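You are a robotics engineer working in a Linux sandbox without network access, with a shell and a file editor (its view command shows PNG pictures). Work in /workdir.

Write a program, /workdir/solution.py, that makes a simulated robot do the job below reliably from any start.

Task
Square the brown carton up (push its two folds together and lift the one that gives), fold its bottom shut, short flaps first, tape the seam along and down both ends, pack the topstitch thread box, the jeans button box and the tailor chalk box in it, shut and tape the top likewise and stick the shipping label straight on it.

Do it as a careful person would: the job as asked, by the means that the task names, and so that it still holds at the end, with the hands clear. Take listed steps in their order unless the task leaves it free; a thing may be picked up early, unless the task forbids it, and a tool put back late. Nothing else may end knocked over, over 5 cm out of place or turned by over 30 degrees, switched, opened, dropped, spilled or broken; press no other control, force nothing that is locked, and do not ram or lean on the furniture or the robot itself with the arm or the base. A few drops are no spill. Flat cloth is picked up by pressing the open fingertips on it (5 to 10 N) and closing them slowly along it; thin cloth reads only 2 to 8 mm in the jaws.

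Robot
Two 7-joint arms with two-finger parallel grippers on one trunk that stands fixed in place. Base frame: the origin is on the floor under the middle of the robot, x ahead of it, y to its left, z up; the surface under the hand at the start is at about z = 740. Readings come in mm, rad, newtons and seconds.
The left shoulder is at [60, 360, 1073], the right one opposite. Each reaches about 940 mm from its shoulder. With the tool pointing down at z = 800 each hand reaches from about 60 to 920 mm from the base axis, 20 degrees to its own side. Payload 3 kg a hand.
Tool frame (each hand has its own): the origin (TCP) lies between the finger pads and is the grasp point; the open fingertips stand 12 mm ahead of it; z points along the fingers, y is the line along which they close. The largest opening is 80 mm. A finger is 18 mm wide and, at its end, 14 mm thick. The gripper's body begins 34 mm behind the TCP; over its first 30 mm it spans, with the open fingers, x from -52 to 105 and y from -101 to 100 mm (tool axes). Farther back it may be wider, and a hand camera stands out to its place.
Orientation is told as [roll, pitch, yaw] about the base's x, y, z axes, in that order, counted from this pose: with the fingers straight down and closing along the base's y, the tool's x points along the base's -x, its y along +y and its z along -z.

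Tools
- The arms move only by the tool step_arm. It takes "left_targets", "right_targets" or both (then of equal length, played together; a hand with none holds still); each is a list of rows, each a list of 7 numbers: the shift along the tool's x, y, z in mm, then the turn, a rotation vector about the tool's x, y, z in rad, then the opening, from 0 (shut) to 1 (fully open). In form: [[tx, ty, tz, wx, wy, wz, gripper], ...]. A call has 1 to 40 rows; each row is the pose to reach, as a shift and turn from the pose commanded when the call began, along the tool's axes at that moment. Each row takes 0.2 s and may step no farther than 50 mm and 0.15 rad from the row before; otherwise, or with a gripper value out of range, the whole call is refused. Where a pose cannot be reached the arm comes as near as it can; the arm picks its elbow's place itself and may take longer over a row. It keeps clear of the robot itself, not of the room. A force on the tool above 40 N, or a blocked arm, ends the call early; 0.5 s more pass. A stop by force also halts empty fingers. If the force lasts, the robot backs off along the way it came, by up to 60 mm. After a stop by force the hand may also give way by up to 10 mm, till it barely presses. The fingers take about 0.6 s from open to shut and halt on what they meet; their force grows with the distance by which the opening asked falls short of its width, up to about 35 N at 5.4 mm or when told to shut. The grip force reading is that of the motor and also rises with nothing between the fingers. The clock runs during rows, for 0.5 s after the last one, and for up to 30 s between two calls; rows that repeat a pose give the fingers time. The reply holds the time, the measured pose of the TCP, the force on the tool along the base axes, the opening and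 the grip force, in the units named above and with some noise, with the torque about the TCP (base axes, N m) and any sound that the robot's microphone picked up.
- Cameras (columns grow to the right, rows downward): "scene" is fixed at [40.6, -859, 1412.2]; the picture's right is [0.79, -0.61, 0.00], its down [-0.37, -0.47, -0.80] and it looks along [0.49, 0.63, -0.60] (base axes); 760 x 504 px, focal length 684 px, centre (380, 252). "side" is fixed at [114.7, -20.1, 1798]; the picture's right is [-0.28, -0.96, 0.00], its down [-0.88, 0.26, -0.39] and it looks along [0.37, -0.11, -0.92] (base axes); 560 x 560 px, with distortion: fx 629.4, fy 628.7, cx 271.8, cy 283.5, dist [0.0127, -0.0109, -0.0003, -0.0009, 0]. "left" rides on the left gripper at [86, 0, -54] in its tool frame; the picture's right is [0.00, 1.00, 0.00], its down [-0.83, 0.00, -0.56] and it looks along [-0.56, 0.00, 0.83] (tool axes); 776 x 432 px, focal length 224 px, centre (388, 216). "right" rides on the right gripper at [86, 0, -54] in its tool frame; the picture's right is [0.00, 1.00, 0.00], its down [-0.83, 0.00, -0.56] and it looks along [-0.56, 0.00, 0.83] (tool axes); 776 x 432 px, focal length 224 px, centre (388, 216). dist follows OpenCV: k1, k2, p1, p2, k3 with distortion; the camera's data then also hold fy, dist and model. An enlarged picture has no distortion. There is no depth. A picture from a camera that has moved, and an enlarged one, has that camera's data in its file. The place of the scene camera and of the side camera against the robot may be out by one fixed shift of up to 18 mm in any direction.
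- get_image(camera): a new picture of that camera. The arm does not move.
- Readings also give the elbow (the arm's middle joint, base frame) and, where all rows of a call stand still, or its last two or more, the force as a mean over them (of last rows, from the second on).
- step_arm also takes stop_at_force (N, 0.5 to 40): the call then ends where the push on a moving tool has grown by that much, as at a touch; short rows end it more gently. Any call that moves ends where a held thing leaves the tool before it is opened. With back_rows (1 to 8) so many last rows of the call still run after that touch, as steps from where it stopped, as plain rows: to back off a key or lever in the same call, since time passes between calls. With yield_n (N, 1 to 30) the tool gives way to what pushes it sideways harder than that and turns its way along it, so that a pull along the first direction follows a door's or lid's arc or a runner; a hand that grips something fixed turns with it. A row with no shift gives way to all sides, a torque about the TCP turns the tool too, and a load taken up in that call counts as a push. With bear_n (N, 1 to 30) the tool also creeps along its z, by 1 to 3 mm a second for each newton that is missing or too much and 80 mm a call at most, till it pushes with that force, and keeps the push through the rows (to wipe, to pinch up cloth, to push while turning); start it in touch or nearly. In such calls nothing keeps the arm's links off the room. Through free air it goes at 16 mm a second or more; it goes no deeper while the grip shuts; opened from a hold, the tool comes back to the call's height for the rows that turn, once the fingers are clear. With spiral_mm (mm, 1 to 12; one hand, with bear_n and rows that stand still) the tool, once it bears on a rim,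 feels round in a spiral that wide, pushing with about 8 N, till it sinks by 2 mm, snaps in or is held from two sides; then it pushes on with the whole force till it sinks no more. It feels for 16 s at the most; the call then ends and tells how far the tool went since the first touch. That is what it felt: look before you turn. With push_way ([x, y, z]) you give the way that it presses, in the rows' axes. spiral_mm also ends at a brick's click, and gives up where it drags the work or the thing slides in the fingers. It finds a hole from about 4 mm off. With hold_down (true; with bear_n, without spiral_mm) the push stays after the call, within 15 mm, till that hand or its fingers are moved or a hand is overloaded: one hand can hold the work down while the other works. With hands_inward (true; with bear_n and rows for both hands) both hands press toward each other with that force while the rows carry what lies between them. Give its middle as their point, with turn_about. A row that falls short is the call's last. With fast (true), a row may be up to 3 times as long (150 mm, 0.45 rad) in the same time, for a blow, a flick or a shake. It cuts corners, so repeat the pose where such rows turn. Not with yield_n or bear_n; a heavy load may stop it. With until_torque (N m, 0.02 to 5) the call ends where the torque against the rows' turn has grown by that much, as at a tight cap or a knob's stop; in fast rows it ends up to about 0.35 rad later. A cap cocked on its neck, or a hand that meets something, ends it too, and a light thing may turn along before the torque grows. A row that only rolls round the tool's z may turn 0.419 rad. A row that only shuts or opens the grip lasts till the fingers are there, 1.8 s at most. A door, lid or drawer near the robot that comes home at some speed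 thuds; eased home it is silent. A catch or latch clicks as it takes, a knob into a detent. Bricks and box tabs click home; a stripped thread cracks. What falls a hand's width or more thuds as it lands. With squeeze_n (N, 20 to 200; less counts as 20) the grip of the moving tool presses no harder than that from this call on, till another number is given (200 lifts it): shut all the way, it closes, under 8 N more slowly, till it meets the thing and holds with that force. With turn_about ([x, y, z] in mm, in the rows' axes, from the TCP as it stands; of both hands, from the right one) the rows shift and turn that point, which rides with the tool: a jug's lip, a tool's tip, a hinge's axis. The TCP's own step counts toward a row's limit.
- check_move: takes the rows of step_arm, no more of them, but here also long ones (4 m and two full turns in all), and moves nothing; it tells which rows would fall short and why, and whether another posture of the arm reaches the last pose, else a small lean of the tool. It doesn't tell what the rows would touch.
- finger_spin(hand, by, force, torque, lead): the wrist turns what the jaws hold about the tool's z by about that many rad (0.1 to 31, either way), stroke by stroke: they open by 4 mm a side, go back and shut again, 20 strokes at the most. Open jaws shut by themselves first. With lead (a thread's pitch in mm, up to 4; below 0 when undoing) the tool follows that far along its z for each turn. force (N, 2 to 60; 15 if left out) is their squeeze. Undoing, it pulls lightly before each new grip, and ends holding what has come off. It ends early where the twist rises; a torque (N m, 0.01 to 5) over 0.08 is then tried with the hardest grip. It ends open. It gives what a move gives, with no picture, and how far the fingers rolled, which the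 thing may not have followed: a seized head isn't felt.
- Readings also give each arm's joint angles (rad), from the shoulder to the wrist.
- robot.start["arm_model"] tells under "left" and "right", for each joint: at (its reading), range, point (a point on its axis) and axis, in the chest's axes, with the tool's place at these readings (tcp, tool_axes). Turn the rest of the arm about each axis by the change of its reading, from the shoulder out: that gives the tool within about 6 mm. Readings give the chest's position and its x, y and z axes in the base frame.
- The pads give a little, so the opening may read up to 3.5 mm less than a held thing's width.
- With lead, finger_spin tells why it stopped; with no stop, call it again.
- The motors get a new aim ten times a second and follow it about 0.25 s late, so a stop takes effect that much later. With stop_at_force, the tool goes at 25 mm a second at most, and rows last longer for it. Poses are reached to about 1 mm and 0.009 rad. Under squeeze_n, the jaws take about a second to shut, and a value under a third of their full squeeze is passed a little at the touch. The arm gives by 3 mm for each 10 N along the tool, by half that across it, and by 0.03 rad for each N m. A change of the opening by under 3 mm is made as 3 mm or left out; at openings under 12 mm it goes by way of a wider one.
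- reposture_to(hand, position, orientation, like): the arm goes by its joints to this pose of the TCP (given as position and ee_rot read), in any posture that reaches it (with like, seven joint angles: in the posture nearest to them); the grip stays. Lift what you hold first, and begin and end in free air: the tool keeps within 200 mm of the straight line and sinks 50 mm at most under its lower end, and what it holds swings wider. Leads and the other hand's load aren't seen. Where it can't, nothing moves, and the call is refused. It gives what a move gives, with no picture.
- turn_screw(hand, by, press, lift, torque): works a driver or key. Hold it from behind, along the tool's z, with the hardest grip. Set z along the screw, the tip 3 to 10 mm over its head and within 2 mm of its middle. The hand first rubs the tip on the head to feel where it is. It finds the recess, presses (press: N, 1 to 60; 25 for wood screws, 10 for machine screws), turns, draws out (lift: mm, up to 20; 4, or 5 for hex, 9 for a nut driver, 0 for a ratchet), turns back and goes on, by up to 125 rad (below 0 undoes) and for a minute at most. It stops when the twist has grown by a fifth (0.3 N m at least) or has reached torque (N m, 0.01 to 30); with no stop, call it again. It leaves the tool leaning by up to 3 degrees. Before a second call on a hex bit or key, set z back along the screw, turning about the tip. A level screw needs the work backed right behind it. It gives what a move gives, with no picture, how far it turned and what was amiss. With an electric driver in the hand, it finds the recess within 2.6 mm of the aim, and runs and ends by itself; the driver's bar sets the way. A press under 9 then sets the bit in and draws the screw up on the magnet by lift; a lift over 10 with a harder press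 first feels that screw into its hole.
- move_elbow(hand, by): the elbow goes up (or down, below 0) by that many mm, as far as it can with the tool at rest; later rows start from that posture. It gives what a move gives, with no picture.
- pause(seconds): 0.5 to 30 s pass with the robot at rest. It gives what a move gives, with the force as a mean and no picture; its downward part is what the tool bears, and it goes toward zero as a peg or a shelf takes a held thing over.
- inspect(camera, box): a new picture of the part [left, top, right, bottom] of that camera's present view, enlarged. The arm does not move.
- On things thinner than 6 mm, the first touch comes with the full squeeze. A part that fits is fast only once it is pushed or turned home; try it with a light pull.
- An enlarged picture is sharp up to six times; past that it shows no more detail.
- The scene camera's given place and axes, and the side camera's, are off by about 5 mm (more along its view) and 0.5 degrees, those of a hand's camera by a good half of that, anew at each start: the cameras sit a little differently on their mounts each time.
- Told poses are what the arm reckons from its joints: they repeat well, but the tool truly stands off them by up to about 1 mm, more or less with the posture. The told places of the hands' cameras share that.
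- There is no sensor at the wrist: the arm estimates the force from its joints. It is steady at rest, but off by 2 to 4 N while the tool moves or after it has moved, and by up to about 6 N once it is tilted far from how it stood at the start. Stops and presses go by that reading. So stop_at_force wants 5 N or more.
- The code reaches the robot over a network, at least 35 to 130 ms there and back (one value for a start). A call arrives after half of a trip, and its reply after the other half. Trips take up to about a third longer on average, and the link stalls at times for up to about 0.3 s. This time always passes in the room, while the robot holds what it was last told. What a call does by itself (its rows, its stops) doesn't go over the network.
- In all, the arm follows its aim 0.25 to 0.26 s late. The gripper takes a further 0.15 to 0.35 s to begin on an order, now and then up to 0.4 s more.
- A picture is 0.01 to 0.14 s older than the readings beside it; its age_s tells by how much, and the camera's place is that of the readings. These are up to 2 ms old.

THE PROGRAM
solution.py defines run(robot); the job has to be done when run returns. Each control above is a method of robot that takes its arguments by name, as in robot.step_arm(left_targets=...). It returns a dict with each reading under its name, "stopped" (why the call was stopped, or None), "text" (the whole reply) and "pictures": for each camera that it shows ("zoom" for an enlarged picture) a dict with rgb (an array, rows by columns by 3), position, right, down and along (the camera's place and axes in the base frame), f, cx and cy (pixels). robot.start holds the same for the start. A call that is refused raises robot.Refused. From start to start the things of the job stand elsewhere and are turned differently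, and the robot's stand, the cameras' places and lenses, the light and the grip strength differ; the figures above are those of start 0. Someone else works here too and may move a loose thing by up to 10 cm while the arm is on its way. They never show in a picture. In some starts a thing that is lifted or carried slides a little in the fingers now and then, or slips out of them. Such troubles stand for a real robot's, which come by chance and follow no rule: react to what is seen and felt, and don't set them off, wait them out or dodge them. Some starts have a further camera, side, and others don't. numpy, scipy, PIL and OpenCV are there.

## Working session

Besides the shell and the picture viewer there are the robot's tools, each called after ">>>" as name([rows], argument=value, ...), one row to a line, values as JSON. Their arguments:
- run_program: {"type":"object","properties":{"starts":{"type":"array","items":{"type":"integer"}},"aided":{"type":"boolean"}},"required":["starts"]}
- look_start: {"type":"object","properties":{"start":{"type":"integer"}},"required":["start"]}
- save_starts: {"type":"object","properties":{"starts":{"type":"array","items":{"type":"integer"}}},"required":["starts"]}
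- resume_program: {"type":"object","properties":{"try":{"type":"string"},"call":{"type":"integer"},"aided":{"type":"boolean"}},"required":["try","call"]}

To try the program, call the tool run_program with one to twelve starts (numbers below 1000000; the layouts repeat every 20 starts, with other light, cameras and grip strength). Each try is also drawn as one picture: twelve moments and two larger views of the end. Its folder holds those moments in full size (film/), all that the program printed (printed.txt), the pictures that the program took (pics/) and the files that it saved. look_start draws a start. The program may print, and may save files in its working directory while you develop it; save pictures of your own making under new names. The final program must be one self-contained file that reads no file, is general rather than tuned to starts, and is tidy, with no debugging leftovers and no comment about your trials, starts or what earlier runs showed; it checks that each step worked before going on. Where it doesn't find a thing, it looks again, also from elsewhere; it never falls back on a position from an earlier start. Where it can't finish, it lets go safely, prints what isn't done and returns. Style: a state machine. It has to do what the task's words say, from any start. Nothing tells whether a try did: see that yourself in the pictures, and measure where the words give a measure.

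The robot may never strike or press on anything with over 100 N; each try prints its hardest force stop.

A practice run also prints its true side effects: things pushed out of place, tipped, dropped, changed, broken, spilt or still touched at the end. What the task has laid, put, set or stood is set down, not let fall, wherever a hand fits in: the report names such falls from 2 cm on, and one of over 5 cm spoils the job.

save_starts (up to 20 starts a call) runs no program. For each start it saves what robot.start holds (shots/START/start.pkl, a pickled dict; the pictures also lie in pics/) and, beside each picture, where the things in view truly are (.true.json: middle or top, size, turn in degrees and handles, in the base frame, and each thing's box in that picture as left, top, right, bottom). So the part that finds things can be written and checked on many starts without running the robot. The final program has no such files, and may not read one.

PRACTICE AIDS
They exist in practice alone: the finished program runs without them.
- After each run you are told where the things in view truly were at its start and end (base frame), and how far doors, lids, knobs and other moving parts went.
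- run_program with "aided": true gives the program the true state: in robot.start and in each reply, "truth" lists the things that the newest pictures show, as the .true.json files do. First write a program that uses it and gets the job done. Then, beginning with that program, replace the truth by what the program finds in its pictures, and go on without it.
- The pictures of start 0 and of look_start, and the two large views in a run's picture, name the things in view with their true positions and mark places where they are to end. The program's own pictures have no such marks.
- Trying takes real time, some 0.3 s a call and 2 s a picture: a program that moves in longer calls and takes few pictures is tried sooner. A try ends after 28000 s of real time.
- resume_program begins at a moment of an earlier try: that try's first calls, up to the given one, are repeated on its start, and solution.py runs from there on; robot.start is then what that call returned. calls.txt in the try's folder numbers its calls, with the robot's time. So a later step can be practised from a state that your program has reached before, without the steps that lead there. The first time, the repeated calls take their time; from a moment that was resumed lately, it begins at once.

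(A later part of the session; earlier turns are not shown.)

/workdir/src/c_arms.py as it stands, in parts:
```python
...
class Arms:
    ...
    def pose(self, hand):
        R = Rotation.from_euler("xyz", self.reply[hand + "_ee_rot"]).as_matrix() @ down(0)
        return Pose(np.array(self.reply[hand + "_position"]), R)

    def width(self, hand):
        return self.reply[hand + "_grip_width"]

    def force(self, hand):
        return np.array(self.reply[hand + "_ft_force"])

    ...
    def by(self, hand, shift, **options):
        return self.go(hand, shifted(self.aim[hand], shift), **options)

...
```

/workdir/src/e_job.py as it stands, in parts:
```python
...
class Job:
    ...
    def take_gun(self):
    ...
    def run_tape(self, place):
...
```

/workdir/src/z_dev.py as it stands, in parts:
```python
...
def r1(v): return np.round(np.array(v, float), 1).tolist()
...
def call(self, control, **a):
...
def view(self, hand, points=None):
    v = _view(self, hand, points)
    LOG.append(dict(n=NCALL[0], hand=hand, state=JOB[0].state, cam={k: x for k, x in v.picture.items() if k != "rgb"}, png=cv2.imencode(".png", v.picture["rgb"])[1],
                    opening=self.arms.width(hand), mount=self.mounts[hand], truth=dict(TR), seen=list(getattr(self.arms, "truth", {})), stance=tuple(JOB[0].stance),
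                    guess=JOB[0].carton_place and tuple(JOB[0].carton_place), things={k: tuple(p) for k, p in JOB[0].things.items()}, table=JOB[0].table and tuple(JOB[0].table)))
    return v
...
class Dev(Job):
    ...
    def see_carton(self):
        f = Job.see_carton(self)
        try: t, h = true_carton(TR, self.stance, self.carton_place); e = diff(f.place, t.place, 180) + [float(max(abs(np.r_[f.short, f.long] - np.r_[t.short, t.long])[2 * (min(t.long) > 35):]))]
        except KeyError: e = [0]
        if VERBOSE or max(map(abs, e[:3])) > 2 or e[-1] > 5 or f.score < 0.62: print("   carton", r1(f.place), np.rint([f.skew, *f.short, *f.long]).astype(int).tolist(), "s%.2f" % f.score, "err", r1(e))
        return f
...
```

```bash
cd /workdir; for s in 0 18; do echo "=== $s"; cut -c1-260 runs/067_start$s/printed.txt | head -70; echo --- notes; cat runs/067_start$s/notes.txt | cut -c1-200 | head -70; done
```

```text
=== 0
[0] survey   table [246.0, -883.0, 0.0] leaflet [754.0, -377.0, 4.0] mounts [[-0.3, 3.1, -0.2, 0.5, -0.6, -0.0], [-0.4, -3.7, 0.5, -0.4, -0.2, 0.1]]
   err [[-0.9, -0.9, 0.2], [0.8, 1.1, -0.4], [0.2, -0.6, -0.2], [2.3, 0.8, -0.1], [0.2, 1.8, -0.2], [0.6, -0.5, -0.2]]
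[16] park_gun[28] place_flat   lying [402.4, -168.1, -87.4] 2.0 s0.72 err [0.4, -0.1, -0.4] 0.0
   [37] ['stopped in row 3 (left hand): the force on the tool passed its limit at 40 N (the readings are from after the ']
       ([445.2, 4.8, 776.5], [0.7, -0.2, 1.0], [0.9, 0.5, -0.14, 2.28, 0.18, 0.37, 0.46]) ([319.0, -366.7, 1157.8], [-0.1, 0.7, -0.9], [-0.22, -1.07, 0.01, 2.71, 0.26, 1.43, -1.3])
place_flat: the arm was stopped
[43]   lying [403.1, -164.4, -87.3] 2.0 s0.57 err [1.1, 3.6, -0.3] 0.0
   [53] MOVED tailor chalk box [446.0, 3.0, 752.0] [447.0, 42.0, 752.0] 171.0 0
   drag to [450.0, -280.0, -90.0]
[58]   lying [445.4, -278.2, -90.7] 2.0 s0.74 err [0.4, -0.2, 0.3] 0.0
[66] square_up[79]   lying [444.9, -289.0, -91.2] 90.7 s0.67 err [0.9, 1.0, -1.2] 0.3
[87] stand_up   work place [450.0, -310.0, 18.0]
[96] short_flaps[106][112] long_flaps[124][134][140] tape <r> <srr> <rrrrrrr> <r> <rr> <s>[177]   tape 100 100 0
 <r> <rrr> <rrrrrr> <r> <rr> <s>[222]   tape 100 100 100
[232] turn_over   [241] ['left hand out of reach, approached as far as the arm can: row 1 (row 1: joint 5 at its end (1 is at the should']
       ([373.9, -239.5, 891.4], [-6.6, 13.1, -1.7], [0.32, 0.69, 0.74, 2.06, 2.86, 0.72, -3.43]) ([433.2, -413.6, 906.5], [3.8, -8.7, -4.2], [-0.55, 0.44, 0.01, 2.19, 0.71, 1.75, -2.81])
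turn_over: a pose was out of reach
[250]   carton [446.6, -304.8, 18.4] [3, 90, 90, 90, 90] s0.60 err [-1.4, -0.3, -0.1, 0.5]
   work place [490.0, -270.0, 18.0]
[265] flare[276][282] pack[293]   close topstitch thread box [356.2, 172.9, 100.0] err [1.2, 2.9, -0.0]
   packed topstitch thread box [0,-7,0] 90
[316]   packed tailor chalk box [-4,6,0] 89
[338]   packed jeans button box [5,1,0] -90
[360][360] short_flaps[369][375] long_flaps[385][395][401] tape <r> <rrr> <rrrrrrr> <r> <rr> <s>[438]   tape 100 100 100
[448] label   close label [585.0, -11.3, -2.2] err [3.0, 2.7, -0.2]
   [462] MOVED shipping label [582.0, -14.0, 815.0] [587.0, -14.0, 828.0] -92.0 0
   [465] MOVED shipping label [587.0, -14.0, 828.0] [590.0, -14.0, 848.0] -92.0 36
   [466] MOVED shipping label [590.0, -14.0, 848.0] [581.0, -14.0, 947.0] -92.0 52
   [467] MOVED shipping label [581.0, -14.0, 947.0] [535.0, -225.0, 935.0] -72.0 57
   [468] MOVED shipping label [535.0, -225.0, 935.0] [518.0, -231.0, 864.0] -72.0 8
   [469] MOVED shipping label [518.0, -231.0, 864.0] [512.0, -233.0, 862.0] -72.0 18
   [471] MOVED shipping label [512.0, -233.0, 862.0] [490.0, -238.0, 846.0] -71.0 1
[472] press_label   label [34,35,0] 0 100
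   label [32,34,0] 0 100
[495] return_gunEND t=1114 calls=503 fails=['place_flat', 'turn_over']
--- notes
[56] pressed 1 [-1,2,6] [-1,0,8]
[71] 35 [0,13,4] [0,-13,3]
[72] 84 [-2,14,0] [-1,-12,13]
[77] bent [0,0,6] 135
[104] short [2,-6,3] [-1,4,3] ([161.1, 164.2, 0.0, -0.0], 89.3)
[132] long [0,-4,8] [-2,4,14] ([95.6, 97.1, 90.0, 90.6], 88.3)
[158] wall [126,-1,134] [4,3,-3] [-3,-1,10]
[159] top [60,0,193] [2,2,5] -1 22
[163] near [-86,1,192] [2,2,7]
[169] down [-127,1,134] [-3,-2,1] [-5,-2,20] 22
[187] tape 100 100 0
[203] wall [126,0,136] [5,2,-1] [-1,2,12]
[204] top [57,0,193] [1,1,7] 0 22
[208] near [-88,0,192] [2,2,10]
[214] down [-128,0,135] [-4,-1,2] [-2,2,22] 22
[232] tape 100 100 100
[240] clamp [-8,15,3] [4,-11,-2]
[258] clamp [-10,14,4] [4,-10,-4]
[259] rolled [-3,12,2] [2,-9,-3]
[262] clamp [-6,18,7] [1,-9,0]
[263] rolled [-4,7,0] [1,-4,-2]
[274] flare [-4,-3,6] [1,4,4] ([0.1, 0.0, -73.6, -75.0], 88.1)
[310] set [2,1,0] 49
[316] packed topstitch thread box [0,-7,0] 90
[332] set [0,0,0] 52
[338] packed tailor chalk box [-4,6,0] 89
[354] set [0,-1,0] 47
[360] packed jeans button box [5,1,0] -90
[367] short [-2,-4,4] [-1,4,4] ([162.1, 162.9, -41.3, -41.8], 88.1)
[393] long [-1,1,9] [-4,-1,14] ([96.0, 96.6, 90.5, 90.5], 88.1)
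[419] wall [126,-1,61] [5,2,-1] [-1,2,13]
[420] top [60,0,119] [2,3,6] -1 22
[424] near [-86,0,119] [2,1,9]
[430] down [-128,1,60] [-5,-2,0] [-6,4,25] 22
[448] tape 100 100 100
[478] label [34,35,0] 0 100
[482] press 2 [0,-1,1]
[485] press 2 [-1,-1,4]
[488] press 2 [-1,1,3]
[495] label [32,34,0] 0 100
=== 18
[0] survey   table [177.0, -733.0, 0.0] leaflet [641.0, -143.0, -4.0] mounts [[1.6, 3.4, -2.5, -0.2, 0.0, -0.0], [1.2, -1.9, 2.0, 0.0, 0.2, -0.0]]
   err [[0.7, -0.3, 0.0], [-0.6, 0.3, -0.1], [-1.5, 0.3, -0.2], [-1.1, -0.2, -0.3], [-0.4, 0.5, -0.2], [-1.4, 0.1, 0.1]]
[18] park_gun[30] place_flat   lying [345.0, -49.5, -87.1] 2.0 s0.88 err [-1.0, 0.5, -0.1] 0.0
   drag to [470.0, -150.0, -90.0]
[39]   lying [466.6, -149.8, -89.8] 2.0 s0.91 err [-0.4, 0.2, 0.2] 0.0
[47] square_up[60]   lying [466.9, -151.4, -89.7] 89.9 s0.85 err [-1.1, 0.6, 0.3] -0.2
[68] stand_up   work place [470.0, -300.0, 18.0]
[77] short_flaps[87][93] long_flaps[105][115][121] tape[164][214][264]   [310] ['heard: thud', 'stopped in row 29 (right hand): the held thing left the tool; the commanded pose is now the measured one']
       ([429.6, -96.4, 1044.0], [0.8, 1.4, 1.1], [0.35, -0.01, 0.54, 2.32, 0.79, 0.39, -1.15]) ([461.2, -647.4, 1100.6], [0.7, -0.6, -1.2], [-0.49, -0.19, -0.13, 2.2, -0.03, 1.12, -0.69])
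tape: what the hand held slipped out
[315]   [352] ['the right upper arm leant on something, up to 5 N']
   [353] ['the right upper arm leant on something, up to 7 N']
   [354] ['the right upper arm leant on something, up to 6 N']
   [355] ['the right upper arm leant on something, up to 5 N']
   [356] ['the right upper arm leant on something, up to 5 N']
   [358] ['the right upper arm leant on something, up to 4 N']
[367]   [402] ["right hand out of reach, approached as far as the arm can: row 36 (row 36: the arm would meet the robot's body", 'the right upper arm leant on something, up to 15 N']
       ([447.6, -209.7, 933.5], [-1.7, 1.1, 20.8], [0.82, 0.45, 0.19, 1.97, 0.9, 0.26, -1.32]) ([205.1, -310.2, 1079.6], [10.6, -6.7, -5.7], [-0.74, -0.64, -0.17, 3.02, 0.7, 2.14, -0.26])
tape: a pose was out of reach
   [404] ['the right upper arm leant on something, up to 14 N']
   [405] ['the right upper arm leant on something, up to 14 N']
   [406] ['the right upper arm leant on something, up to 14 N']
   [407] ['the right upper arm leant on something, up to 14 N']
   [408] ['the right upper arm leant on something, up to 14 N']
[413]Not done: the step 'tape' kept failing, and the steps after it are left out.
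[462] return_gun[478]END t=1115 calls=487 fails=['tape', 'tape']
--- notes
[37] pressed 2 [0,3,7] [-2,0,10]
[52] 35 [1,14,2] [-1,-14,4]
[53] 84 [-1,15,1] [0,-10,14]
[58] bent [0,0,2] 135
[85] short [0,-3,2] [-2,3,3] ([160.5, 164.1, 0.0, 0.1], 89.2)
[113] long [0,-5,7] [-3,4,10] ([94.9, 96.7, 89.7, 90.5], 87.4)
[141] wall [122,2,135] [4,1,1] [-1,0,10]
[142] top [65,5,193] [5,2,15] 1 24
[146] near [-92,0,191] [1,1,4]
[156] down [-122,1,137] [-2,0,2] [-2,1,20] 23
[191] wall [122,1,135] [4,2,-1] [-1,0,10]
[192] top [59,1,190] [0,-1,-1] -2 22
[196] near [-90,1,188] [1,-1,4]
[206] down [-123,1,137] [-2,1,0] [-3,1,17] 23
[241] wall [123,0,135] [4,0,-1] [-1,0,10]
[242] top [68,3,193] [4,0,12] 1 24
[246] near [-90,1,190] [2,1,3]
[256] down [-121,1,136] [-2,0,-1] [-2,3,22] 23
[291] wall [123,-1,135] [3,2,-2] [-1,-1,11]
[292] top [61,-2,189] [2,0,0] -2 22
[296] near [-89,1,188] [1,0,4]
[306] down [-121,0,136] [-2,1,-2] [-2,1,21] 23
[344] wall [123,0,134] [4,1,0] [-1,0,12]
[345] top [74,2,192] [10,1,17] 2 24
[349] near [-89,1,191] [-1,2,4]
[359] down [-121,0,135] [3,0,1] [-4,4,22] 24
[394] wall [122,0,136] [1,1,0] [0,0,10]
[395] top [61,0,191] [-1,0,0] -2 22
[399] near [-90,2,190] [1,2,5]
[439] wall [122,1,135] [5,0,-1] [0,1,10]
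[440] top [64,3,193] [5,0,10] 0 24
[444] near [-90,0,190] [2,-1,2]
[454] down [-122,1,136] [1,0,-2] [-1,2,18] 22
```

```bash
cd /workdir; ls runs/067_start18 runs/067_start18/film; cat dev/tv.py | head -60; cat dev/mont; cat dev/build
```

```text
runs/067_start18:
calls.txt
fail1.png
fail2.png
film
film.png
notes.txt
pics
printed.txt
snap.pkl
solution.py
views.pkl

runs/067_start18/film:
00_0s.png
01_38s.png
02_82s.png
03_146s.png
04_211s.png
05_294s.png
06_406s.png
07_566s.png
08_714s.png
09_882s.png
10_979s.png
11_1115s.png
import pickle,sys,time
for f in ('a_geom','b_vision'): exec(open(f'/workdir/src/{f}.py').read())
np.set_printoptions(precision=1,suppress=True,linewidth=170)
M0=np.zeros(6)
def err(f,t,dy=0,per=360):
    if f is None: return 'NONE'.ljust(22)
    return '%5.1f %5.1f %5.1f s%.2f'%(f.place.x-t['centre'][0],f.place.y-t['centre'][1],wrap(f.place.yaw-t['yaw']-dy,per),f.score)
def draw(view,model,vals,im=None,col=(0,255,0)):
    im=view.picture['rgb'].copy() if im is None else im
    for u,v in Wire(view,model,np.array(vals,float)).pixels(np.array(vals,float)): cv2.circle(im,(int(u*16),int(v*16)),10,col,-1,cv2.LINE_AA,4)
    return im
def mont(ims,c,name='a'):
    ims=list(ims)
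    while len(ims)%c: ims.append(ims[0]*0)
    cv2.imwrite(f'/workdir/v/{name}.png',np.vstack([np.hstack(ims[i:i+c]) for i in range(0,len(ims),c)])[:,:,::-1])
def data():
    for s in range(20,40):
        if s!=37: yield s,pickle.load(open(f'/workdir/data/s{s}.pkl','rb'))

def logs(pat):
    import glob
    for r in sorted(glob.glob('/workdir/runs/'+pat)):
        L=pickle.load(open(r+'/views.pkl','rb'))
        for e in L: e['pic']=dict(e['cam'],rgb=cv2.imdecode(e['png'],1))
        yield r.split('/')[-1],L
def true_things(T):
    P = lambda n, dy=0: Place(*T[n]["centre"][:2], T[n]["yaw"] + dy) if n in T else None
    return dict(gun=P("red tape gun"), label=P("shipping label", 90), flat=P("brown carton"), **{n: P(n) for n in GOODS})
def r1(v,n=1): return np.round(np.array(v,float),n).tolist()
def diff(a, b, per=360): return r1([a.x - b.x, a.y - b.y, wrap(a.yaw - b.yaw, per)]) if a and b else None
def true_carton(T, stance):
    e = "bottom" if stance[0] > 100 else "top"
    F = {n: T[f"{n} {e} flap"] for n in ("front", "back", "left", "right")}; P = {n: np.array(f["pivot"], float) for n, f in F.items()}
    c = (P["front"] + P["back"]) / 2; d = P["right"] - P["left"]; place = Place(c[0], c[1], np.degrees(np.arctan2(d[1], d[0]))).facing(-36)
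    L = {n: place.local(p) for n, p in P.items()}
    s = sorted(("left", "right"), key=lambda n: L[n][0]); l = sorted(("front", "back"), key=lambda n: L[n][1])
    return place, [np.degrees((L[l[1]][0] - L[l[0]][0]) / 154)]+[F[n]["now"] for n in s+l]
def pairs(pat):
    for r,L in logs(pat):
        for a,b in zip(L,L[1:]):
            if a['hand']=='left' and b['hand']=='right' and b['n']==a['n']+1 and a['state']!='survey':
                yield r,b,[View(e['pic'],e['mount'],e['opening']) for e in (a,b)]
#!/usr/bin/env python3
import sys,cv2,numpy as np,glob,os
# mont [-c cols] [-w width] [-r rundir] patterns...
a=sys.argv[1:]; cols=2; W=760; d=sorted(glob.glob('/workdir/runs/*'))[-1]; out='/workdir/v/a.png'
while a and a[0] in('-c','-w','-r','-o'):
    if a[0]=='-c': cols=int(a[1])
    if a[0]=='-w': W=int(a[1])
    if a[0]=='-o': out='/workdir/v/'+a[1]+'.png'
    if a[0]=='-r': d=sorted(glob.glob('/workdir/runs/'+a[1]+'*'))[-1]
    a=a[2:]
fs=[f for p in a for f in sorted(glob.glob(os.path.join(d,p if p.endswith('.png') else p+'.png')))]
ims=[]
for f in fs:
    im=cv2.imread(f); im=cv2.resize(im,(W,int(im.shape[0]*W/im.shape[1])),interpolation=cv2.INTER_AREA)
    cv2.putText(im,os.path.basename(f)[:-4],(4,16),0,0.55,(0,255,0),2); ims.append(im)
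H=max(i.shape[0] for i in ims); ims=[np.vstack([i,np.zeros((H-i.shape[0],W,3),'uint8')]) for i in ims]
while len(ims)%cols: ims.append(ims[0]*0)
cv2.imwrite(out,np.vstack([np.hstack(ims[i:i+cols]) for i in range(0,len(ims),cols)])); print(d,len(fs))
#!/usr/bin/env python3
# build [final] [stop=a,b] [truth=1] [maxfail=n] [resume=runs/xxx:call]
import sys,re,pickle,py_compile
o=dict(a.split('=') if '=' in a else (a,1) for a in sys.argv[1:])
s=''.join(open(f'/workdir/src/{f}.py').read() for f in ('a_geom','b_vision','c_arms','d_paths','e_job'))
if 'final' in o:
    s=re.sub(r'\n +self\.note\(.*','',s).replace('''
    def note(self, *words):
        pass
''','')
else:
    states=sorted(set(re.findall(r'return "(\w+)"',s)+re.findall(r'else "(\w+)"\n',s)+['survey'])-{'done'})
    res='None'
    if 'resume' in o:
        d,n=o['resume'].split(':'); S=pickle.load(open(f'/workdir/runs/{d}/snap.pkl','rb')); res='(%s,%s)'%(n,re.sub(r",'survey':<function.*?0x\w+>",'',S[max(k for k in S if k<=int(n))]))
    s+='\nSTATES=%r; STOP=%r; VERBOSE=%s; MAXFAIL=%s; RESUME=%s\n'%(states,o.get('stop','').split(','),o.get('v',0),o.get('maxfail',2),res)+open('/workdir/src/z_dev.py').read()
if 'exp' in o: s+=open('/workdir/dev/%s.py'%o['exp']).read()
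open('/workdir/solution.py','w').write(s); 
try: compile(s,'solution.py','exec')
except SyntaxError as e: print('SYNTAX',e.lineno,e.msg,(e.text or '')[:150])
```

```bash
cd /workdir; dev/mont -r 067_start18 -c 2 film/04* film/05* film/06* fail1 fail2 film/11*; ls runs/067_start18/pics | head -80 | tr '\n' ' '
```

```text
/workdir/runs/067_start18 6
000_left.json 000_left.png 000_right.json 000_right.png 000_scene.json 000_scene.png 000_side.json 000_side.png 008_right.json 008_right.png 010_zoom.json 010_zoom.png 013_zoom.json 013_zoom.png 014_right.json 014_right.png 018_zoom.json 018_zoom.png 022_zoom.json 022_zoom.png 025_right.json 025_right.png 042_zoom.json 042_zoom.png 043_zoom.json 043_zoom.png 057_zoom.json 057_zoom.png 058_zoom.json 058_zoom.png 085_zoom.json 085_zoom.png 086_zoom.json 086_zoom.png 104_zoom.json 104_zoom.png 105_zoom.json 105_zoom.png 116_zoom.json 116_zoom.png 117_zoom.json 117_zoom.png 137_zoom.json 137_zoom.png 138_zoom.json 138_zoom.png 149_zoom.json 149_zoom.png 150_zoom.json 150_zoom.png 152_right.json 152_right.png 206_zoom.json 206_zoom.png 207_zoom.json 207_zoom.png 209_right.json 209_right.png 261_zoom.json 261_zoom.png 262_zoom.json 262_zoom.png 264_right.json 264_right.png 315_zoom.json 315_zoom.png 316_zoom.json 316_zoom.png 318_right.json 318_right.png 359_scene.json 359_scene.png 368_zoom.json 368_zoom.png 369_zoom.json 369_zoom.png 371_right.json 371_right.png 374_right.json 374_right.png 
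```

View /workdir/v/a.png

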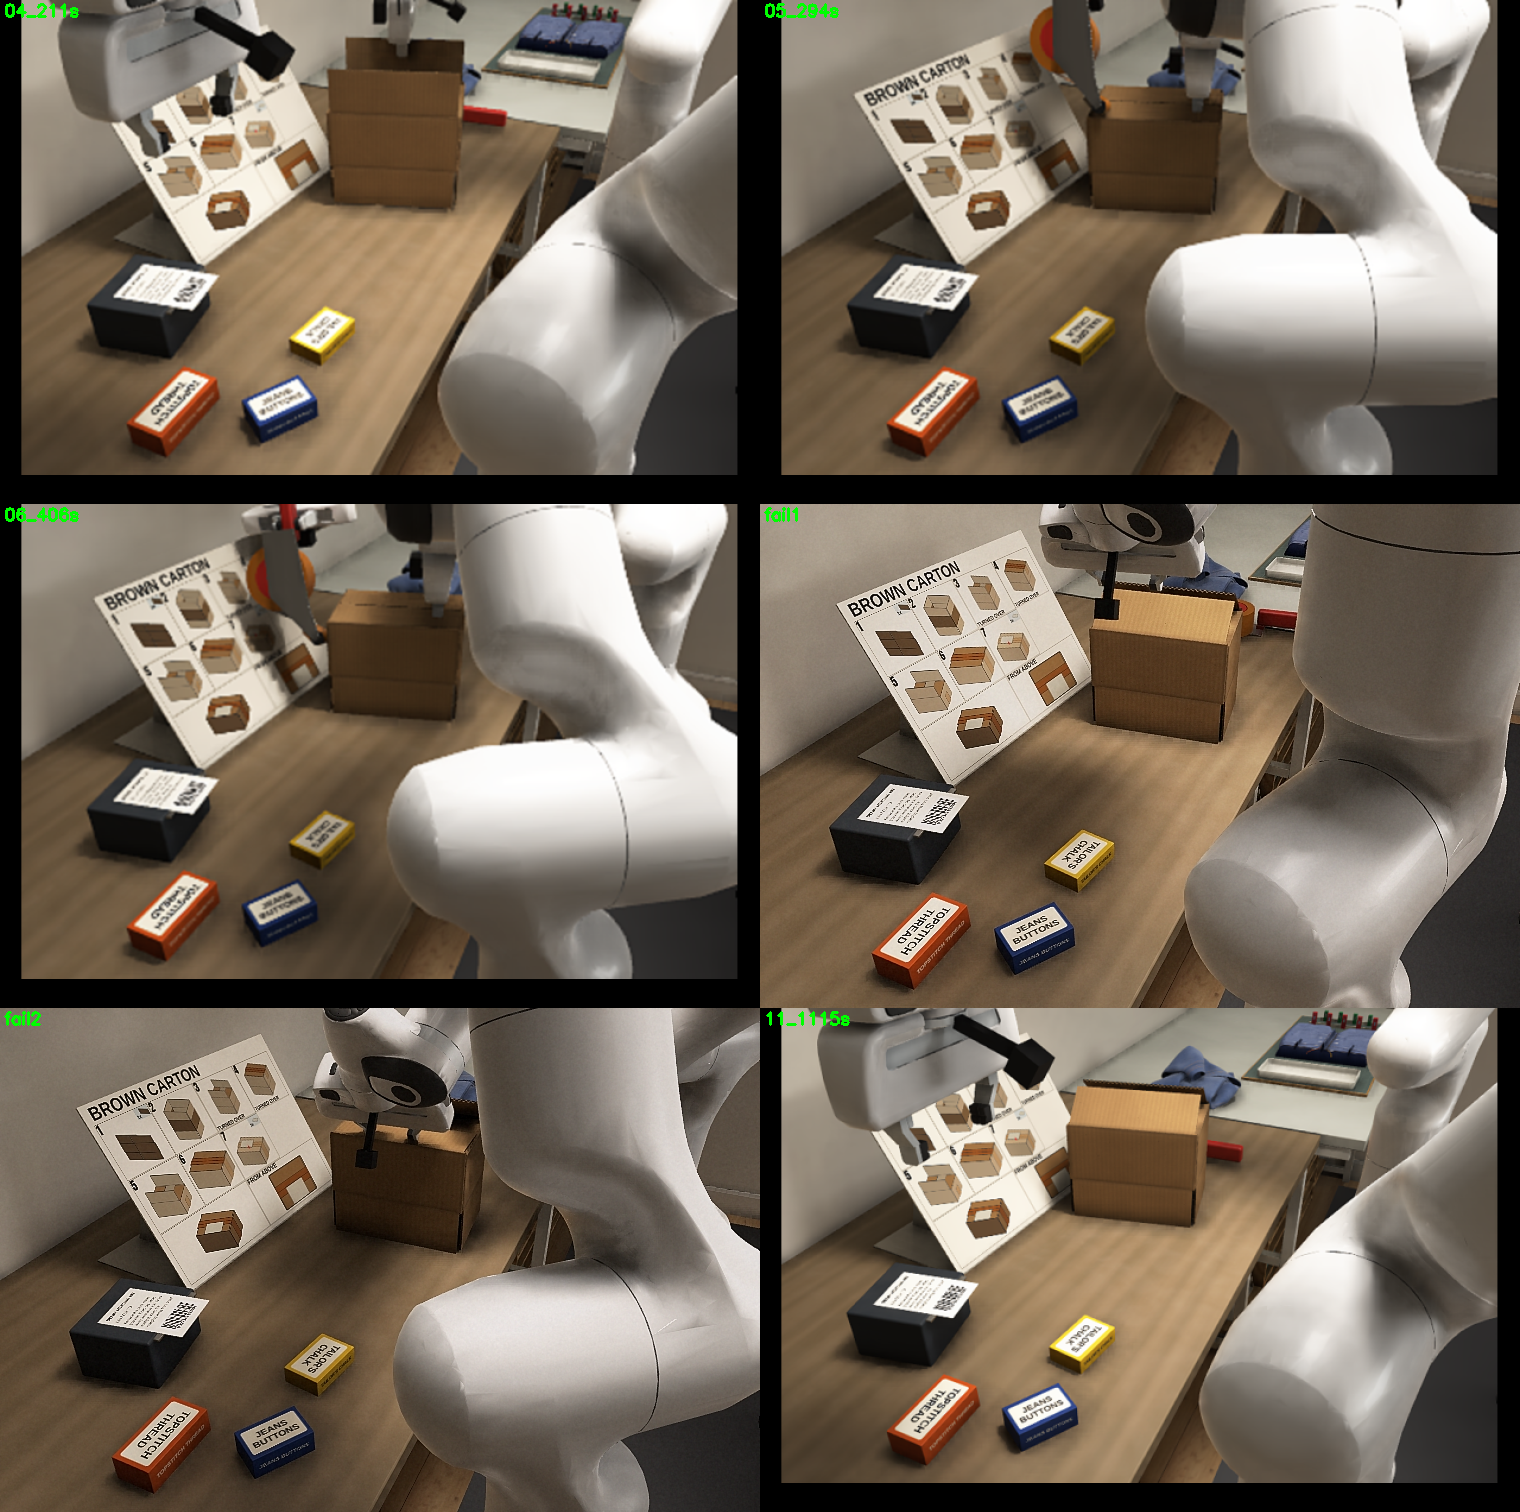

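```bash
cd /workdir; python3 - <<'E'
import pickle
L=pickle.load(open('runs/067_start18/views.pkl','rb'))
for e in L:
    if 'red tape gun' in e['truth']: print(e['n'],e['hand'],e['state'],e['truth']['red tape gun'])
E
cat dev/x4.py | head -40; sed -n 120,170p runs/067_start18/calls.txt | cut -c1-120
```

```text
7 right survey {'name': 'red tape gun', 'centre': [514.0, -474.0, 769.0], 'size': [307.0, 125.0, 58.0], 'yaw': 2.0, 'tilt': 0, 'foot_top_z': [740.0, 798.0], 'handles': [[421.0, -495.0, 769.0]]}
9 left survey {'name': 'red tape gun', 'centre': [514.0, -474.0, 769.0], 'size': [307.0, 125.0, 58.0], 'yaw': 2.0, 'tilt': 0, 'foot_top_z': [740.0, 798.0], 'handles': [[421.0, -495.0, 769.0]]}
11 right survey {'name': 'red tape gun', 'centre': [514.0, -474.0, 769.0], 'size': [307.0, 125.0, 58.0], 'yaw': 2.0, 'tilt': 0, 'foot_top_z': [740.0, 798.0], 'handles': [[421.0, -495.0, 769.0]]}
12 right survey {'name': 'red tape gun', 'centre': [514.0, -474.0, 769.0], 'size': [307.0, 125.0, 58.0], 'yaw': 2.0, 'tilt': 0, 'foot_top_z': [740.0, 798.0], 'handles': [[421.0, -495.0, 769.0]]}
15 left survey {'name': 'red tape gun', 'centre': [514.0, -474.0, 769.0], 'size': [307.0, 125.0, 58.0], 'yaw': 2.0, 'tilt': 0, 'foot_top_z': [740.0, 798.0], 'handles': [[421.0, -495.0, 769.0]]}
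18 right survey {'name': 'red tape gun', 'centre': [514.0, -474.0, 769.0], 'size': [307.0, 125.0, 58.0], 'yaw': 2.0, 'tilt': 0, 'foot_top_z': [740.0, 798.0], 'handles': [[421.0, -495.0, 769.0]]}
20 right park_gun {'name': 'red tape gun', 'centre': [514.0, -474.0, 769.0], 'size': [307.0, 125.0, 58.0], 'yaw': 2.0, 'tilt': 0, 'foot_top_z': [740.0, 798.0], 'handles': [[421.0, -495.0, 769.0]]}
34 left place_flat {'name': 'red tape gun', 'centre': [508.0, -626.0, 769.0], 'size': [307.0, 125.0, 58.0], 'yaw': 5.0, 'tilt': 0, 'foot_top_z': [740.0, 798.0], 'handles': [[416.0, -651.0, 769.0]]}
35 right place_flat {'name': 'red tape gun', 'centre': [508.0, -626.0, 769.0], 'size': [307.0, 125.0, 58.0], 'yaw': 5.0, 'tilt': 0, 'foot_top_z': [740.0, 798.0], 'handles': [[416.0, -651.0, 769.0]]}
46 left place_flat {'name': 'red tape gun', 'centre': [508.0, -626.0, 769.0], 'size': [307.0, 125.0, 58.0], 'yaw': 5.0, 'tilt': 0, 'foot_top_z': [740.0, 798.0], 'handles': [[416.0, -651.0, 769.0]]}
47 right place_flat {'name': 'red tape gun', 'centre': [508.0, -626.0, 769.0], 'size': [307.0, 125.0, 58.0], 'yaw': 5.0, 'tilt': 0, 'foot_top_z': [740.0, 798.0], 'handles': [[416.0, -651.0, 769.0]]}
67 left square_up {'name': 'red tape gun', 'centre': [508.0, -626.0, 769.0], 'size': [307.0, 125.0, 58.0], 'yaw': 5.0, 'tilt': 0, 'foot_top_z': [740.0, 798.0], 'handles': [[416.0, -651.0, 769.0]]}
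68 right square_up {'name': 'red tape gun', 'centre': [508.0, -626.0, 769.0], 'size': [307.0, 125.0, 58.0], 'yaw': 5.0, 'tilt': 0, 'foot_top_z': [740.0, 798.0], 'handles': [[416.0, -651.0, 769.0]]}
82 left short_flaps {'name': 'red tape gun', 'centre': [508.0, -626.0, 769.0], 'size': [307.0, 125.0, 58.0], 'yaw': 5.0, 'tilt': 0, 'foot_top_z': [740.0, 798.0], 'handles': [[416.0, -651.0, 769.0]]}
83 right short_flaps {'name': 'red tape gun', 'centre': [508.0, -626.0, 769.0], 'size': [307.0, 125.0, 58.0], 'yaw': 5.0, 'tilt': 0, 'foot_top_z': [740.0, 798.0], 'handles': [[416.0, -651.0, 769.0]]}
92 left short_flaps {'name': 'red tape gun', 'centre': [508.0, -626.0, 769.0], 'size': [307.0, 125.0, 58.0], 'yaw': 5.0, 'tilt': 0, 'foot_top_z': [740.0, 798.0], 'handles': [[416.0, -651.0, 769.0]]}
93 right short_flaps {'name': 'red tape gun', 'centre': [508.0, -626.0, 769.0], 'size': [307.0, 125.0, 58.0], 'yaw': 5.0, 'tilt': 0, 'foot_top_z': [740.0, 798.0], 'handles': [[416.0, -651.0, 769.0]]}
110 left long_flaps {'name': 'red tape gun', 'centre': [508.0, -626.0, 769.0], 'size': [307.0, 125.0, 58.0], 'yaw': 5.0, 'tilt': 0, 'foot_top_z': [740.0, 798.0], 'handles': [[416.0, -651.0, 769.0]]}
111 right long_flaps {'name': 'red tape gun', 'centre': [508.0, -626.0, 769.0], 'size': [307.0, 125.0, 58.0], 'yaw': 5.0, 'tilt': 0, 'foot_top_z': [740.0, 798.0], 'handles': [[416.0, -651.0, 769.0]]}
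120 left long_flaps {'name': 'red tape gun', 'centre': [508.0, -626.0, 769.0], 'size': [307.0, 125.0, 58.0], 'yaw': 5.0, 'tilt': 0, 'foot_top_z': [740.0, 798.0], 'handles': [[416.0, -651.0, 769.0]]}
121 right long_flaps {'name': 'red tape gun', 'centre': [508.0, -626.0, 769.0], 'size': [307.0, 125.0, 58.0], 'yaw': 5.0, 'tilt': 0, 'foot_top_z': [740.0, 798.0], 'handles': [[416.0, -651.0, 769.0]]}
123 right tape {'name': 'red tape gun', 'centre': [508.0, -626.0, 769.0], 'size': [307.0, 125.0, 58.0], 'yaw': 5.0, 'tilt': 0, 'foot_top_z': [740.0, 798.0], 'handles': [[416.0, -651.0, 769.0]]}
170 left tape {'name': 'red tape gun', 'centre': [507.0, -626.0, 769.0], 'size': [307.0, 125.0, 58.0], 'yaw': 5.0, 'tilt': 0, 'foot_top_z': [740.0, 798.0], 'handles': [[416.0, -652.0, 769.0]]}
171 right tape {'name': 'red tape gun', 'centre': [507.0, -626.0, 769.0], 'size': [307.0, 125.0, 58.0], 'yaw': 5.0, 'tilt': 0, 'foot_top_z': [740.0, 798.0], 'handles': [[416.0, -652.0, 769.0]]}
173 right tape {'name': 'red tape gun', 'centre': [507.0, -626.0, 769.0], 'size': [307.0, 125.0, 58.0], 'yaw': 5.0, 'tilt': 0, 'foot_top_z': [740.0, 798.0], 'handles': [[416.0, -652.0, 769.0]]}
220 left tape {'name': 'red tape gun', 'centre': [508.0, -626.0, 769.0], 'size': [307.0, 125.0, 58.0], 'yaw': 5.0, 'tilt': 0, 'foot_top_z': [740.0, 798.0], 'handles': [[417.0, -652.0, 769.0]]}
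221 right tape {'name': 'red tape gun', 'centre': [508.0, -626.0, 769.0], 'size': [307.0, 125.0, 58.0], 'yaw': 5.0, 'tilt': 0, 'foot_top_z': [740.0, 798.0], 'handles': [[417.0, -652.0, 769.0]]}
223 right tape {'name': 'red tape gun', 'centre': [508.0, -626.0, 769.0], 'size': [307.0, 125.0, 58.0], 'yaw': 5.0, 'tilt': 0, 'foot_top_z': [740.0, 798.0], 'handles': [[417.0, -652.0, 769.0]]}
270 left tape {'name': 'red tape gun', 'centre': [508.0, -626.0, 769.0], 'size': [307.0, 125.0, 58.0], 'yaw': 5.0, 'tilt': 0, 'foot_top_z': [740.0, 798.0], 'handles': [[416.0, -651.0, 769.0]]}
271 right tape {'name': 'red tape gun', 'centre': [508.0, -626.0, 769.0], 'size': [307.0, 125.0, 58.0], 'yaw': 5.0, 'tilt': 0, 'foot_top_z': [740.0, 798.0], 'handles': [[416.0, -651.0, 769.0]]}
273 right tape {'name': 'red tape gun', 'centre': [508.0, -626.0, 769.0], 'size': [307.0, 125.0, 58.0], 'yaw': 5.0, 'tilt': 0, 'foot_top_z': [740.0, 798.0], 'handles': [[416.0, -651.0, 769.0]]}
320 left tape {'name': 'red tape gun', 'centre': [431.0, -695.0, 769.0], 'size': [307.0, 125.0, 58.0], 'yaw': 6.0, 'tilt': 0, 'foot_top_z': [740.0, 798.0], 'handles': [[340.0, -722.0, 769.0]]}
321 right tape {'name': 'red tape gun', 'centre': [431.0, -695.0, 769.0], 'size': [307.0, 125.0, 58.0], 'yaw': 6.0, 'tilt': 0, 'foot_top_z': [740.0, 798.0], 'handles': [[340.0, -722.0, 769.0]]}
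323 right tape {'name': 'red tape gun', 'centre': [431.0, -695.0, 769.0], 'size': [307.0, 125.0, 58.0], 'yaw': 6.0, 'tilt': 0, 'foot_top_z': [740.0, 798.0], 'handles': [[340.0, -722.0, 769.0]]}
326 right tape {'name': 'red tape gun', 'centre': [431.0, -695.0, 769.0], 'size': [307.0, 125.0, 58.0], 'yaw': 6.0, 'tilt': 0, 'foot_top_z': [740.0, 798.0], 'handles': [[340.0, -722.0, 769.0]]}
373 left tape {'name': 'red tape gun', 'centre': [509.0, -627.0, 769.0], 'size': [307.0, 125.0, 58.0], 'yaw': 5.0, 'tilt': 0, 'foot_top_z': [740.0, 798.0], 'handles': [[417.0, -653.0, 769.0]]}
374 right tape {'name': 'red tape gun', 'centre': [509.0, -627.0, 769.0], 'size': [307.0, 125.0, 58.0], 'yaw': 5.0, 'tilt': 0, 'foot_top_z': [740.0, 798.0], 'handles': [[417.0, -653.0, 769.0]]}
376 right tape {'name': 'red tape gun', 'centre': [509.0, -627.0, 769.0], 'size': [307.0, 125.0, 58.0], 'yaw': 5.0, 'tilt': 0, 'foot_top_z': [740.0, 798.0], 'handles': [[417.0, -653.0, 769.0]]}
418 left tape {'name': 'red tape gun', 'centre': [511.0, -627.0, 769.0], 'size': [307.0, 125.0, 58.0], 'yaw': 5.0, 'tilt': 0, 'foot_top_z': [740.0, 798.0], 'handles': [[419.0, -653.0, 769.0]]}
419 right tape {'name': 'red tape gun', 'centre': [511.0, -627.0, 769.0], 'size': [307.0, 125.0, 58.0], 'yaw': 5.0, 'tilt': 0, 'foot_top_z': [740.0, 798.0], 'handles': [[419.0, -653.0, 769.0]]}
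421 right tape {'name': 'red tape gun', 'centre': [511.0, -627.0, 769.0], 'size': [307.0, 125.0, 58.0], 'yaw': 5.0, 'tilt': 0, 'foot_top_z': [740.0, 798.0], 'handles': [[419.0, -653.0, 769.0]]}
468 right return_gun {'name': 'red tape gun', 'centre': [507.0, -627.0, 769.0], 'size': [307.0, 125.0, 58.0], 'yaw': 5.0, 'tilt': 0, 'foot_top_z': [740.0, 798.0], 'handles': [[416.0, -652.0, 769.0]]}
482 right return_gun {'name': 'red tape gun', 'centre': [517.0, -473.0, 769.0], 'size': [307.0, 125.0, 58.0], 'yaw': 2.0, 'tilt': 0, 'foot_top_z': [740.0, 798.0], 'handles': [[424.0, -494.0, 769.0]]}

def experiment(job):
    W=Place(461,-273.5,19.2); a=job.arms
    job.stand_aside("left")
    for i,(x,az,el,d) in enumerate(((112,150,55,380),(112,160,45,250),(-112,60,45,300))):
        p=W.world((x,0,80)); a.travel("right",look_pose(p,az,el,d))
        v=job.cameras.view("right",p+grid((-70,70),(-70,70),(-70,40))); Image.fromarray(v.picture["rgb"]).save("e%d.png"%i)
120 247.0 s inspect
121 247.1 s inspect
122 252.3 s reposture_to
123 252.4 s get_image
124 254.0 s step_arm
125 256.5 s step_arm
126 257.9 s step_arm
127 259.0 s pause
128 260.2 s step_arm
129 262.1 s step_arm
130 267.8 s step_arm
131 271.3 s step_arm
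132 273.5 s step_arm
133 274.8 s step_arm
134 278.4 s step_arm
135 279.5 s pause
136 281.4 s step_arm
137 282.6 s pause
138 283.3 s step_arm
139 284.4 s pause
140 285.2 s step_arm
141 286.3 s pause
142 293.9 s step_arm
143 296.0 s step_arm
144 300.5 s step_arm
145 309.0 s step_arm
146 310.1 s step_arm
147 312.7 s step_arm
148 314.6 s step_arm
149 323.2 s step_arm
150 324.1 s step_arm
151 326.7 s step_arm
152 327.8 s pause
153 331.2 s step_arm
154 332.3 s pause
155 335.6 s step_arm
156 336.8 s pause
157 340.5 s step_arm
158 342.4 s step_arm
159 345.3 s step_arm
160 353.6 s step_arm
161 355.0 s step_arm
162 357.1 s step_arm
163 358.3 s pause
164 360.4 s step_arm
165 361.1 s step_arm
166 362.4 s step_arm
167 364.1 s reposture_to
168 365.3 s step_arm
169 367.0 s reposture_to
170 367.1 s inspect
```

```bash
cd /workdir; for s in 14 2; do echo "=== $s"; cut -c1-260 runs/067_start$s/printed.txt | grep -v "MOVED ship" | head -40; echo --- notes; cat runs/067_start$s/notes.txt | cut -c1-200 | grep -E "wall|top|near|down|tape|clamp|rolled"; done
```

```text
=== 14
[0] survey   table [435.0, -820.0, 0.0] leaflet [923.0, -250.0, -2.0] mounts [[0.8, 0.4, 0.5, -0.1, -0.1, -0.1], [-2.4, -0.1, -2.2, 0.0, 0.0, -0.0]]
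   err [[1.3, 1.2, 0.7], [-0.8, 0.4, 0.6], [1.2, -2.7, 0.3], [1.2, 0.2, -0.1], [0.8, -0.1, -0.0], [1.3, 0.7, -0.4]]
[15] park_gun[27] place_flat   lying [561.6, -188.7, -69.0] 2.0 s0.82 err [0.6, 1.3, -0.0] 0.0
   drag to [540.0, -220.0, -75.0]
[36]   lying [542.0, -221.8, -75.2] 2.0 s0.72 err [-0.0, 0.2, -0.2] 0.0
[44] square_up[57]   lying [544.5, -220.7, -74.9] 90.5 s0.84 err [-0.5, 1.3, 0.1] -0.0
[65] stand_up   work place [540.0, -260.0, 18.0]
[74] short_flaps[84][90] long_flaps[102][112][118] tape   [126] ['stopped in row 5 (right hand): the held thing left the tool; the commanded pose is now the measured one']
       ([464.0, -125.2, 1195.2], [0.0, 0.9, -1.2], [0.83, 0.06, 0.04, 1.75, 0.05, 1.07, -0.2]) ([566.9, -733.1, 915.3], [-0.7, 0.1, -0.1], [-0.61, 0.42, -0.02, 1.91, 0.01, 0.8, -0.74])
tape: what the hand held slipped out
[132]   [149] ['right hand out of reach, approached as far as the arm can: row 18 (row 18: the arm is stretched; short by 16.0']
       ([465.5, -125.1, 1195.1], [0.2, 1.4, -0.9], [0.82, 0.06, 0.04, 1.75, 0.05, 1.07, -0.2]) ([635.9, -520.2, 1093.8], [-0.9, -0.5, -4.8], [-0.61, 1.1, 0.54, 0.48, 0.26, 2.47, 0.68])
tape: a pose was out of reach
[156]   [170] ['right hand out of reach, approached as far as the arm can: row 17 (row 17: the arm is stretched; short by 8.0 ']
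       ([466.0, -125.5, 1194.7], [0.1, 0.4, -1.0], [0.82, 0.06, 0.04, 1.75, 0.05, 1.07, -0.2]) ([634.8, -525.7, 1088.5], [-0.8, -0.4, -5.0], [-0.5, 1.08, 0.14, 0.44, 0.49, 2.51, 0.53])
tape: a pose was out of reach
[177]   [191] ['right hand out of reach, approached as far as the arm can: row 17 (row 17: the arm is stretched; short by 17.0']
       ([465.5, -125.1, 1194.8], [-1.3, 0.9, -1.0], [0.82, 0.06, 0.04, 1.75, 0.05, 1.07, -0.2]) ([630.9, -532.5, 1086.3], [-0.7, -1.0, -4.5], [-0.49, 1.09, 0.09, 0.41, 0.49, 2.52, 0.46])
Traceback (most recent call last):
  File "solution.py", line 1499, in tape
    self.run_tape(carton.place)
    ~~~~~~~~~~~~~^^^^^^^^^^^^^^
  File "solution.py", line 1525, in run_tape
    arms.move(gun(TAPE_APPROACH[0]), speed=125, spin=23)
    ~~~~~~~~~^^^^^^^^^^^^^^^^^^^^^^^^^^^^^^^^^^^^^^^^^^^
  File "solution.py", line 741, in move
    raise Setback("the arm was stopped" if reply["stopped"] else "a pose was out of reach")
<run_path>.Setback: a pose was out of reach
stopped
END t=379 calls=192 fails=['tape', 'tape', 'tape', 'tape']
--- notes
=== 2
[0] survey   table [297.0, -886.0, 0.0] leaflet [773.0, -292.0, 0.0] mounts [[-0.4, 1.3, 2.3, 0.1, -0.1, -0.1], [0.6, -3.0, 0.3, 0.1, 0.3, 0.0]]
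   err [[1.0, 0.8, 0.3], [-0.2, 0.8, -0.1], [-0.8, -0.5, -0.4], [-1.2, 1.1, 0.1], [-1.5, 0.7, 0.3], [-1.2, 1.0, 0.0]]
[18] park_gun[30] place_flat   lying [459.4, -180.8, -90.5] 2.0 s0.89 err [-0.6, 0.2, -0.5] 0.0
   [39] ['stopped in row 2 (left hand): the force on the tool passed its limit at 40 N (the readings are from after the ']
       ([517.8, -16.2, 786.3], [-1.2, 0.7, 0.8], [0.73, 0.6, -0.04, 2.04, 0.05, 0.51, 0.44]) ([373.2, -379.8, 1158.0], [0.6, 0.7, -1.4], [-0.15, -0.86, -0.04, 2.62, 0.22, 1.31, -1.28])
place_flat: the arm was stopped
[45]   lying [459.6, -180.8, -90.5] 2.0 s0.91 err [-0.4, 0.2, -0.5] 0.0
   [55] MOVED topstitch thread box [519.0, -17.0, 757.0] [520.0, 23.0, 757.0] 168.0 0
   [59] MOVED jeans button box [390.0, -15.0, 755.0] [391.0, 43.0, 755.0] -1.0 0
   [61] MOVED jeans button box [391.0, 49.0, 755.0] [391.0, 64.0, 755.0] -6.0 0
   drag to [450.0, -190.0, -85.0]
[66]   lying [449.5, -190.1, -84.5] 2.0 s0.92 err [-0.5, -0.1, -0.5] 0.0
   drag to [480.0, -290.0, -90.0]
[78]   lying [480.6, -289.3, -90.0] 2.0 s0.87 err [-0.4, 0.7, 0.0] 0.0
[86] square_up[99]   lying [482.6, -292.2, -89.9] 90.6 s0.75 err [-0.4, 1.8, 0.1] 0.3
[107] stand_up   work place [490.0, -270.0, 18.0]
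[116] short_flaps[126][132] long_flaps[144][154][160] tape <r> <srr> <rr> <rrrrrrr> <r> <rr> <s>[195]   tape 100 100 0
 <r> <rrrr> <r> <rrrrrr> <r> <rr> <s>[240]   tape 100 100 100
[250] turn_over   work place [490.0, -270.0, 18.0]
[265] flare[276][282] pack[293]   packed topstitch thread box [0,-2,0] 90
[316]   packed tailor chalk box [3,2,0] -90
[338]   packed jeans button box [5,2,0] -88
[363][363] short_flaps[372][378] long_flaps[389][399][405] tape <r> <rrrr> <r> <rrrrrrr> <r> <rr> <s>[440]   tape 100 100 100
[474] press_label   label [38,37,0] 0 100
   label [39,37,0] 0 100
[497] return_gunEND t=1076 calls=505 fails=['place_flat']
--- notes
[176] wall [126,0,136] [5,2,-1] [-1,0,8]
[177] top [58,1,191] [2,1,6] -1 22
[181] near [-86,1,191] [1,1,9]
[187] down [-127,0,134] [-5,0,1] [-1,2,18] 22
[205] tape 100 100 0
[221] wall [125,0,136] [4,3,-2] [-3,1,4]
[222] top [57,0,193] [2,2,7] 0 22
[226] near [-90,1,193] [1,2,8]
[232] down [-129,0,136] [-5,0,2] [0,0,15] 22
[250] tape 100 100 100
[258] clamp [-6,15,0] [8,-15,-2]
[259] rolled [-1,14,0] [4,-14,-6]
[262] clamp [-5,19,3] [6,-16,2]
[263] rolled [-2,9,-1] [6,-10,-2]
[316] packed topstitch thread box [0,-2,0] 90
[421] wall [126,0,61] [5,3,0] [0,-1,10]
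[422] top [59,1,118] [3,2,7] 0 22
[426] near [-88,0,118] [3,1,10]
[432] down [-129,2,59] [-3,-3,3] [-4,6,19] 22
[450] tape 100 100 100
```

```bash
cd /workdir; cat > dev/x5.py <<'E'

def experiment(job):
    a = job.arms; mv = a.move; k = [0]
    def move(ways, **o):
        r = mv(ways, **o)
        if "right" in job.held and any("right" in w for w in ways):
            a.call("get_image", camera="scene"); t = a.truth.get("red tape gun")
            v = job.cameras.view("right"); t = a.truth.get("red tape gun") or t
            Image.fromarray(v.picture["rgb"]).save("r%02d.png" % k[0])
            p, R, _ = a.pose("right")
            if t: print(k[0], "c", r1((t["centre"] - p) @ R), "h", r1((t["handles"][0] - p) @ R), "w", r1(a.width("right")), t.get("tilt"), r1(a.force("right")))
            k[0] += 1
        return r
    a.move = move
    job.state = "tape"
    carton = job.see_carton()
    job.take_gun()
    a.by("right", 170 * Z, speed=125)
    job.run_tape(carton.place)
E
dev/build resume=067_start18:121 exp=x5 v=1
```

```text
(no output)
```

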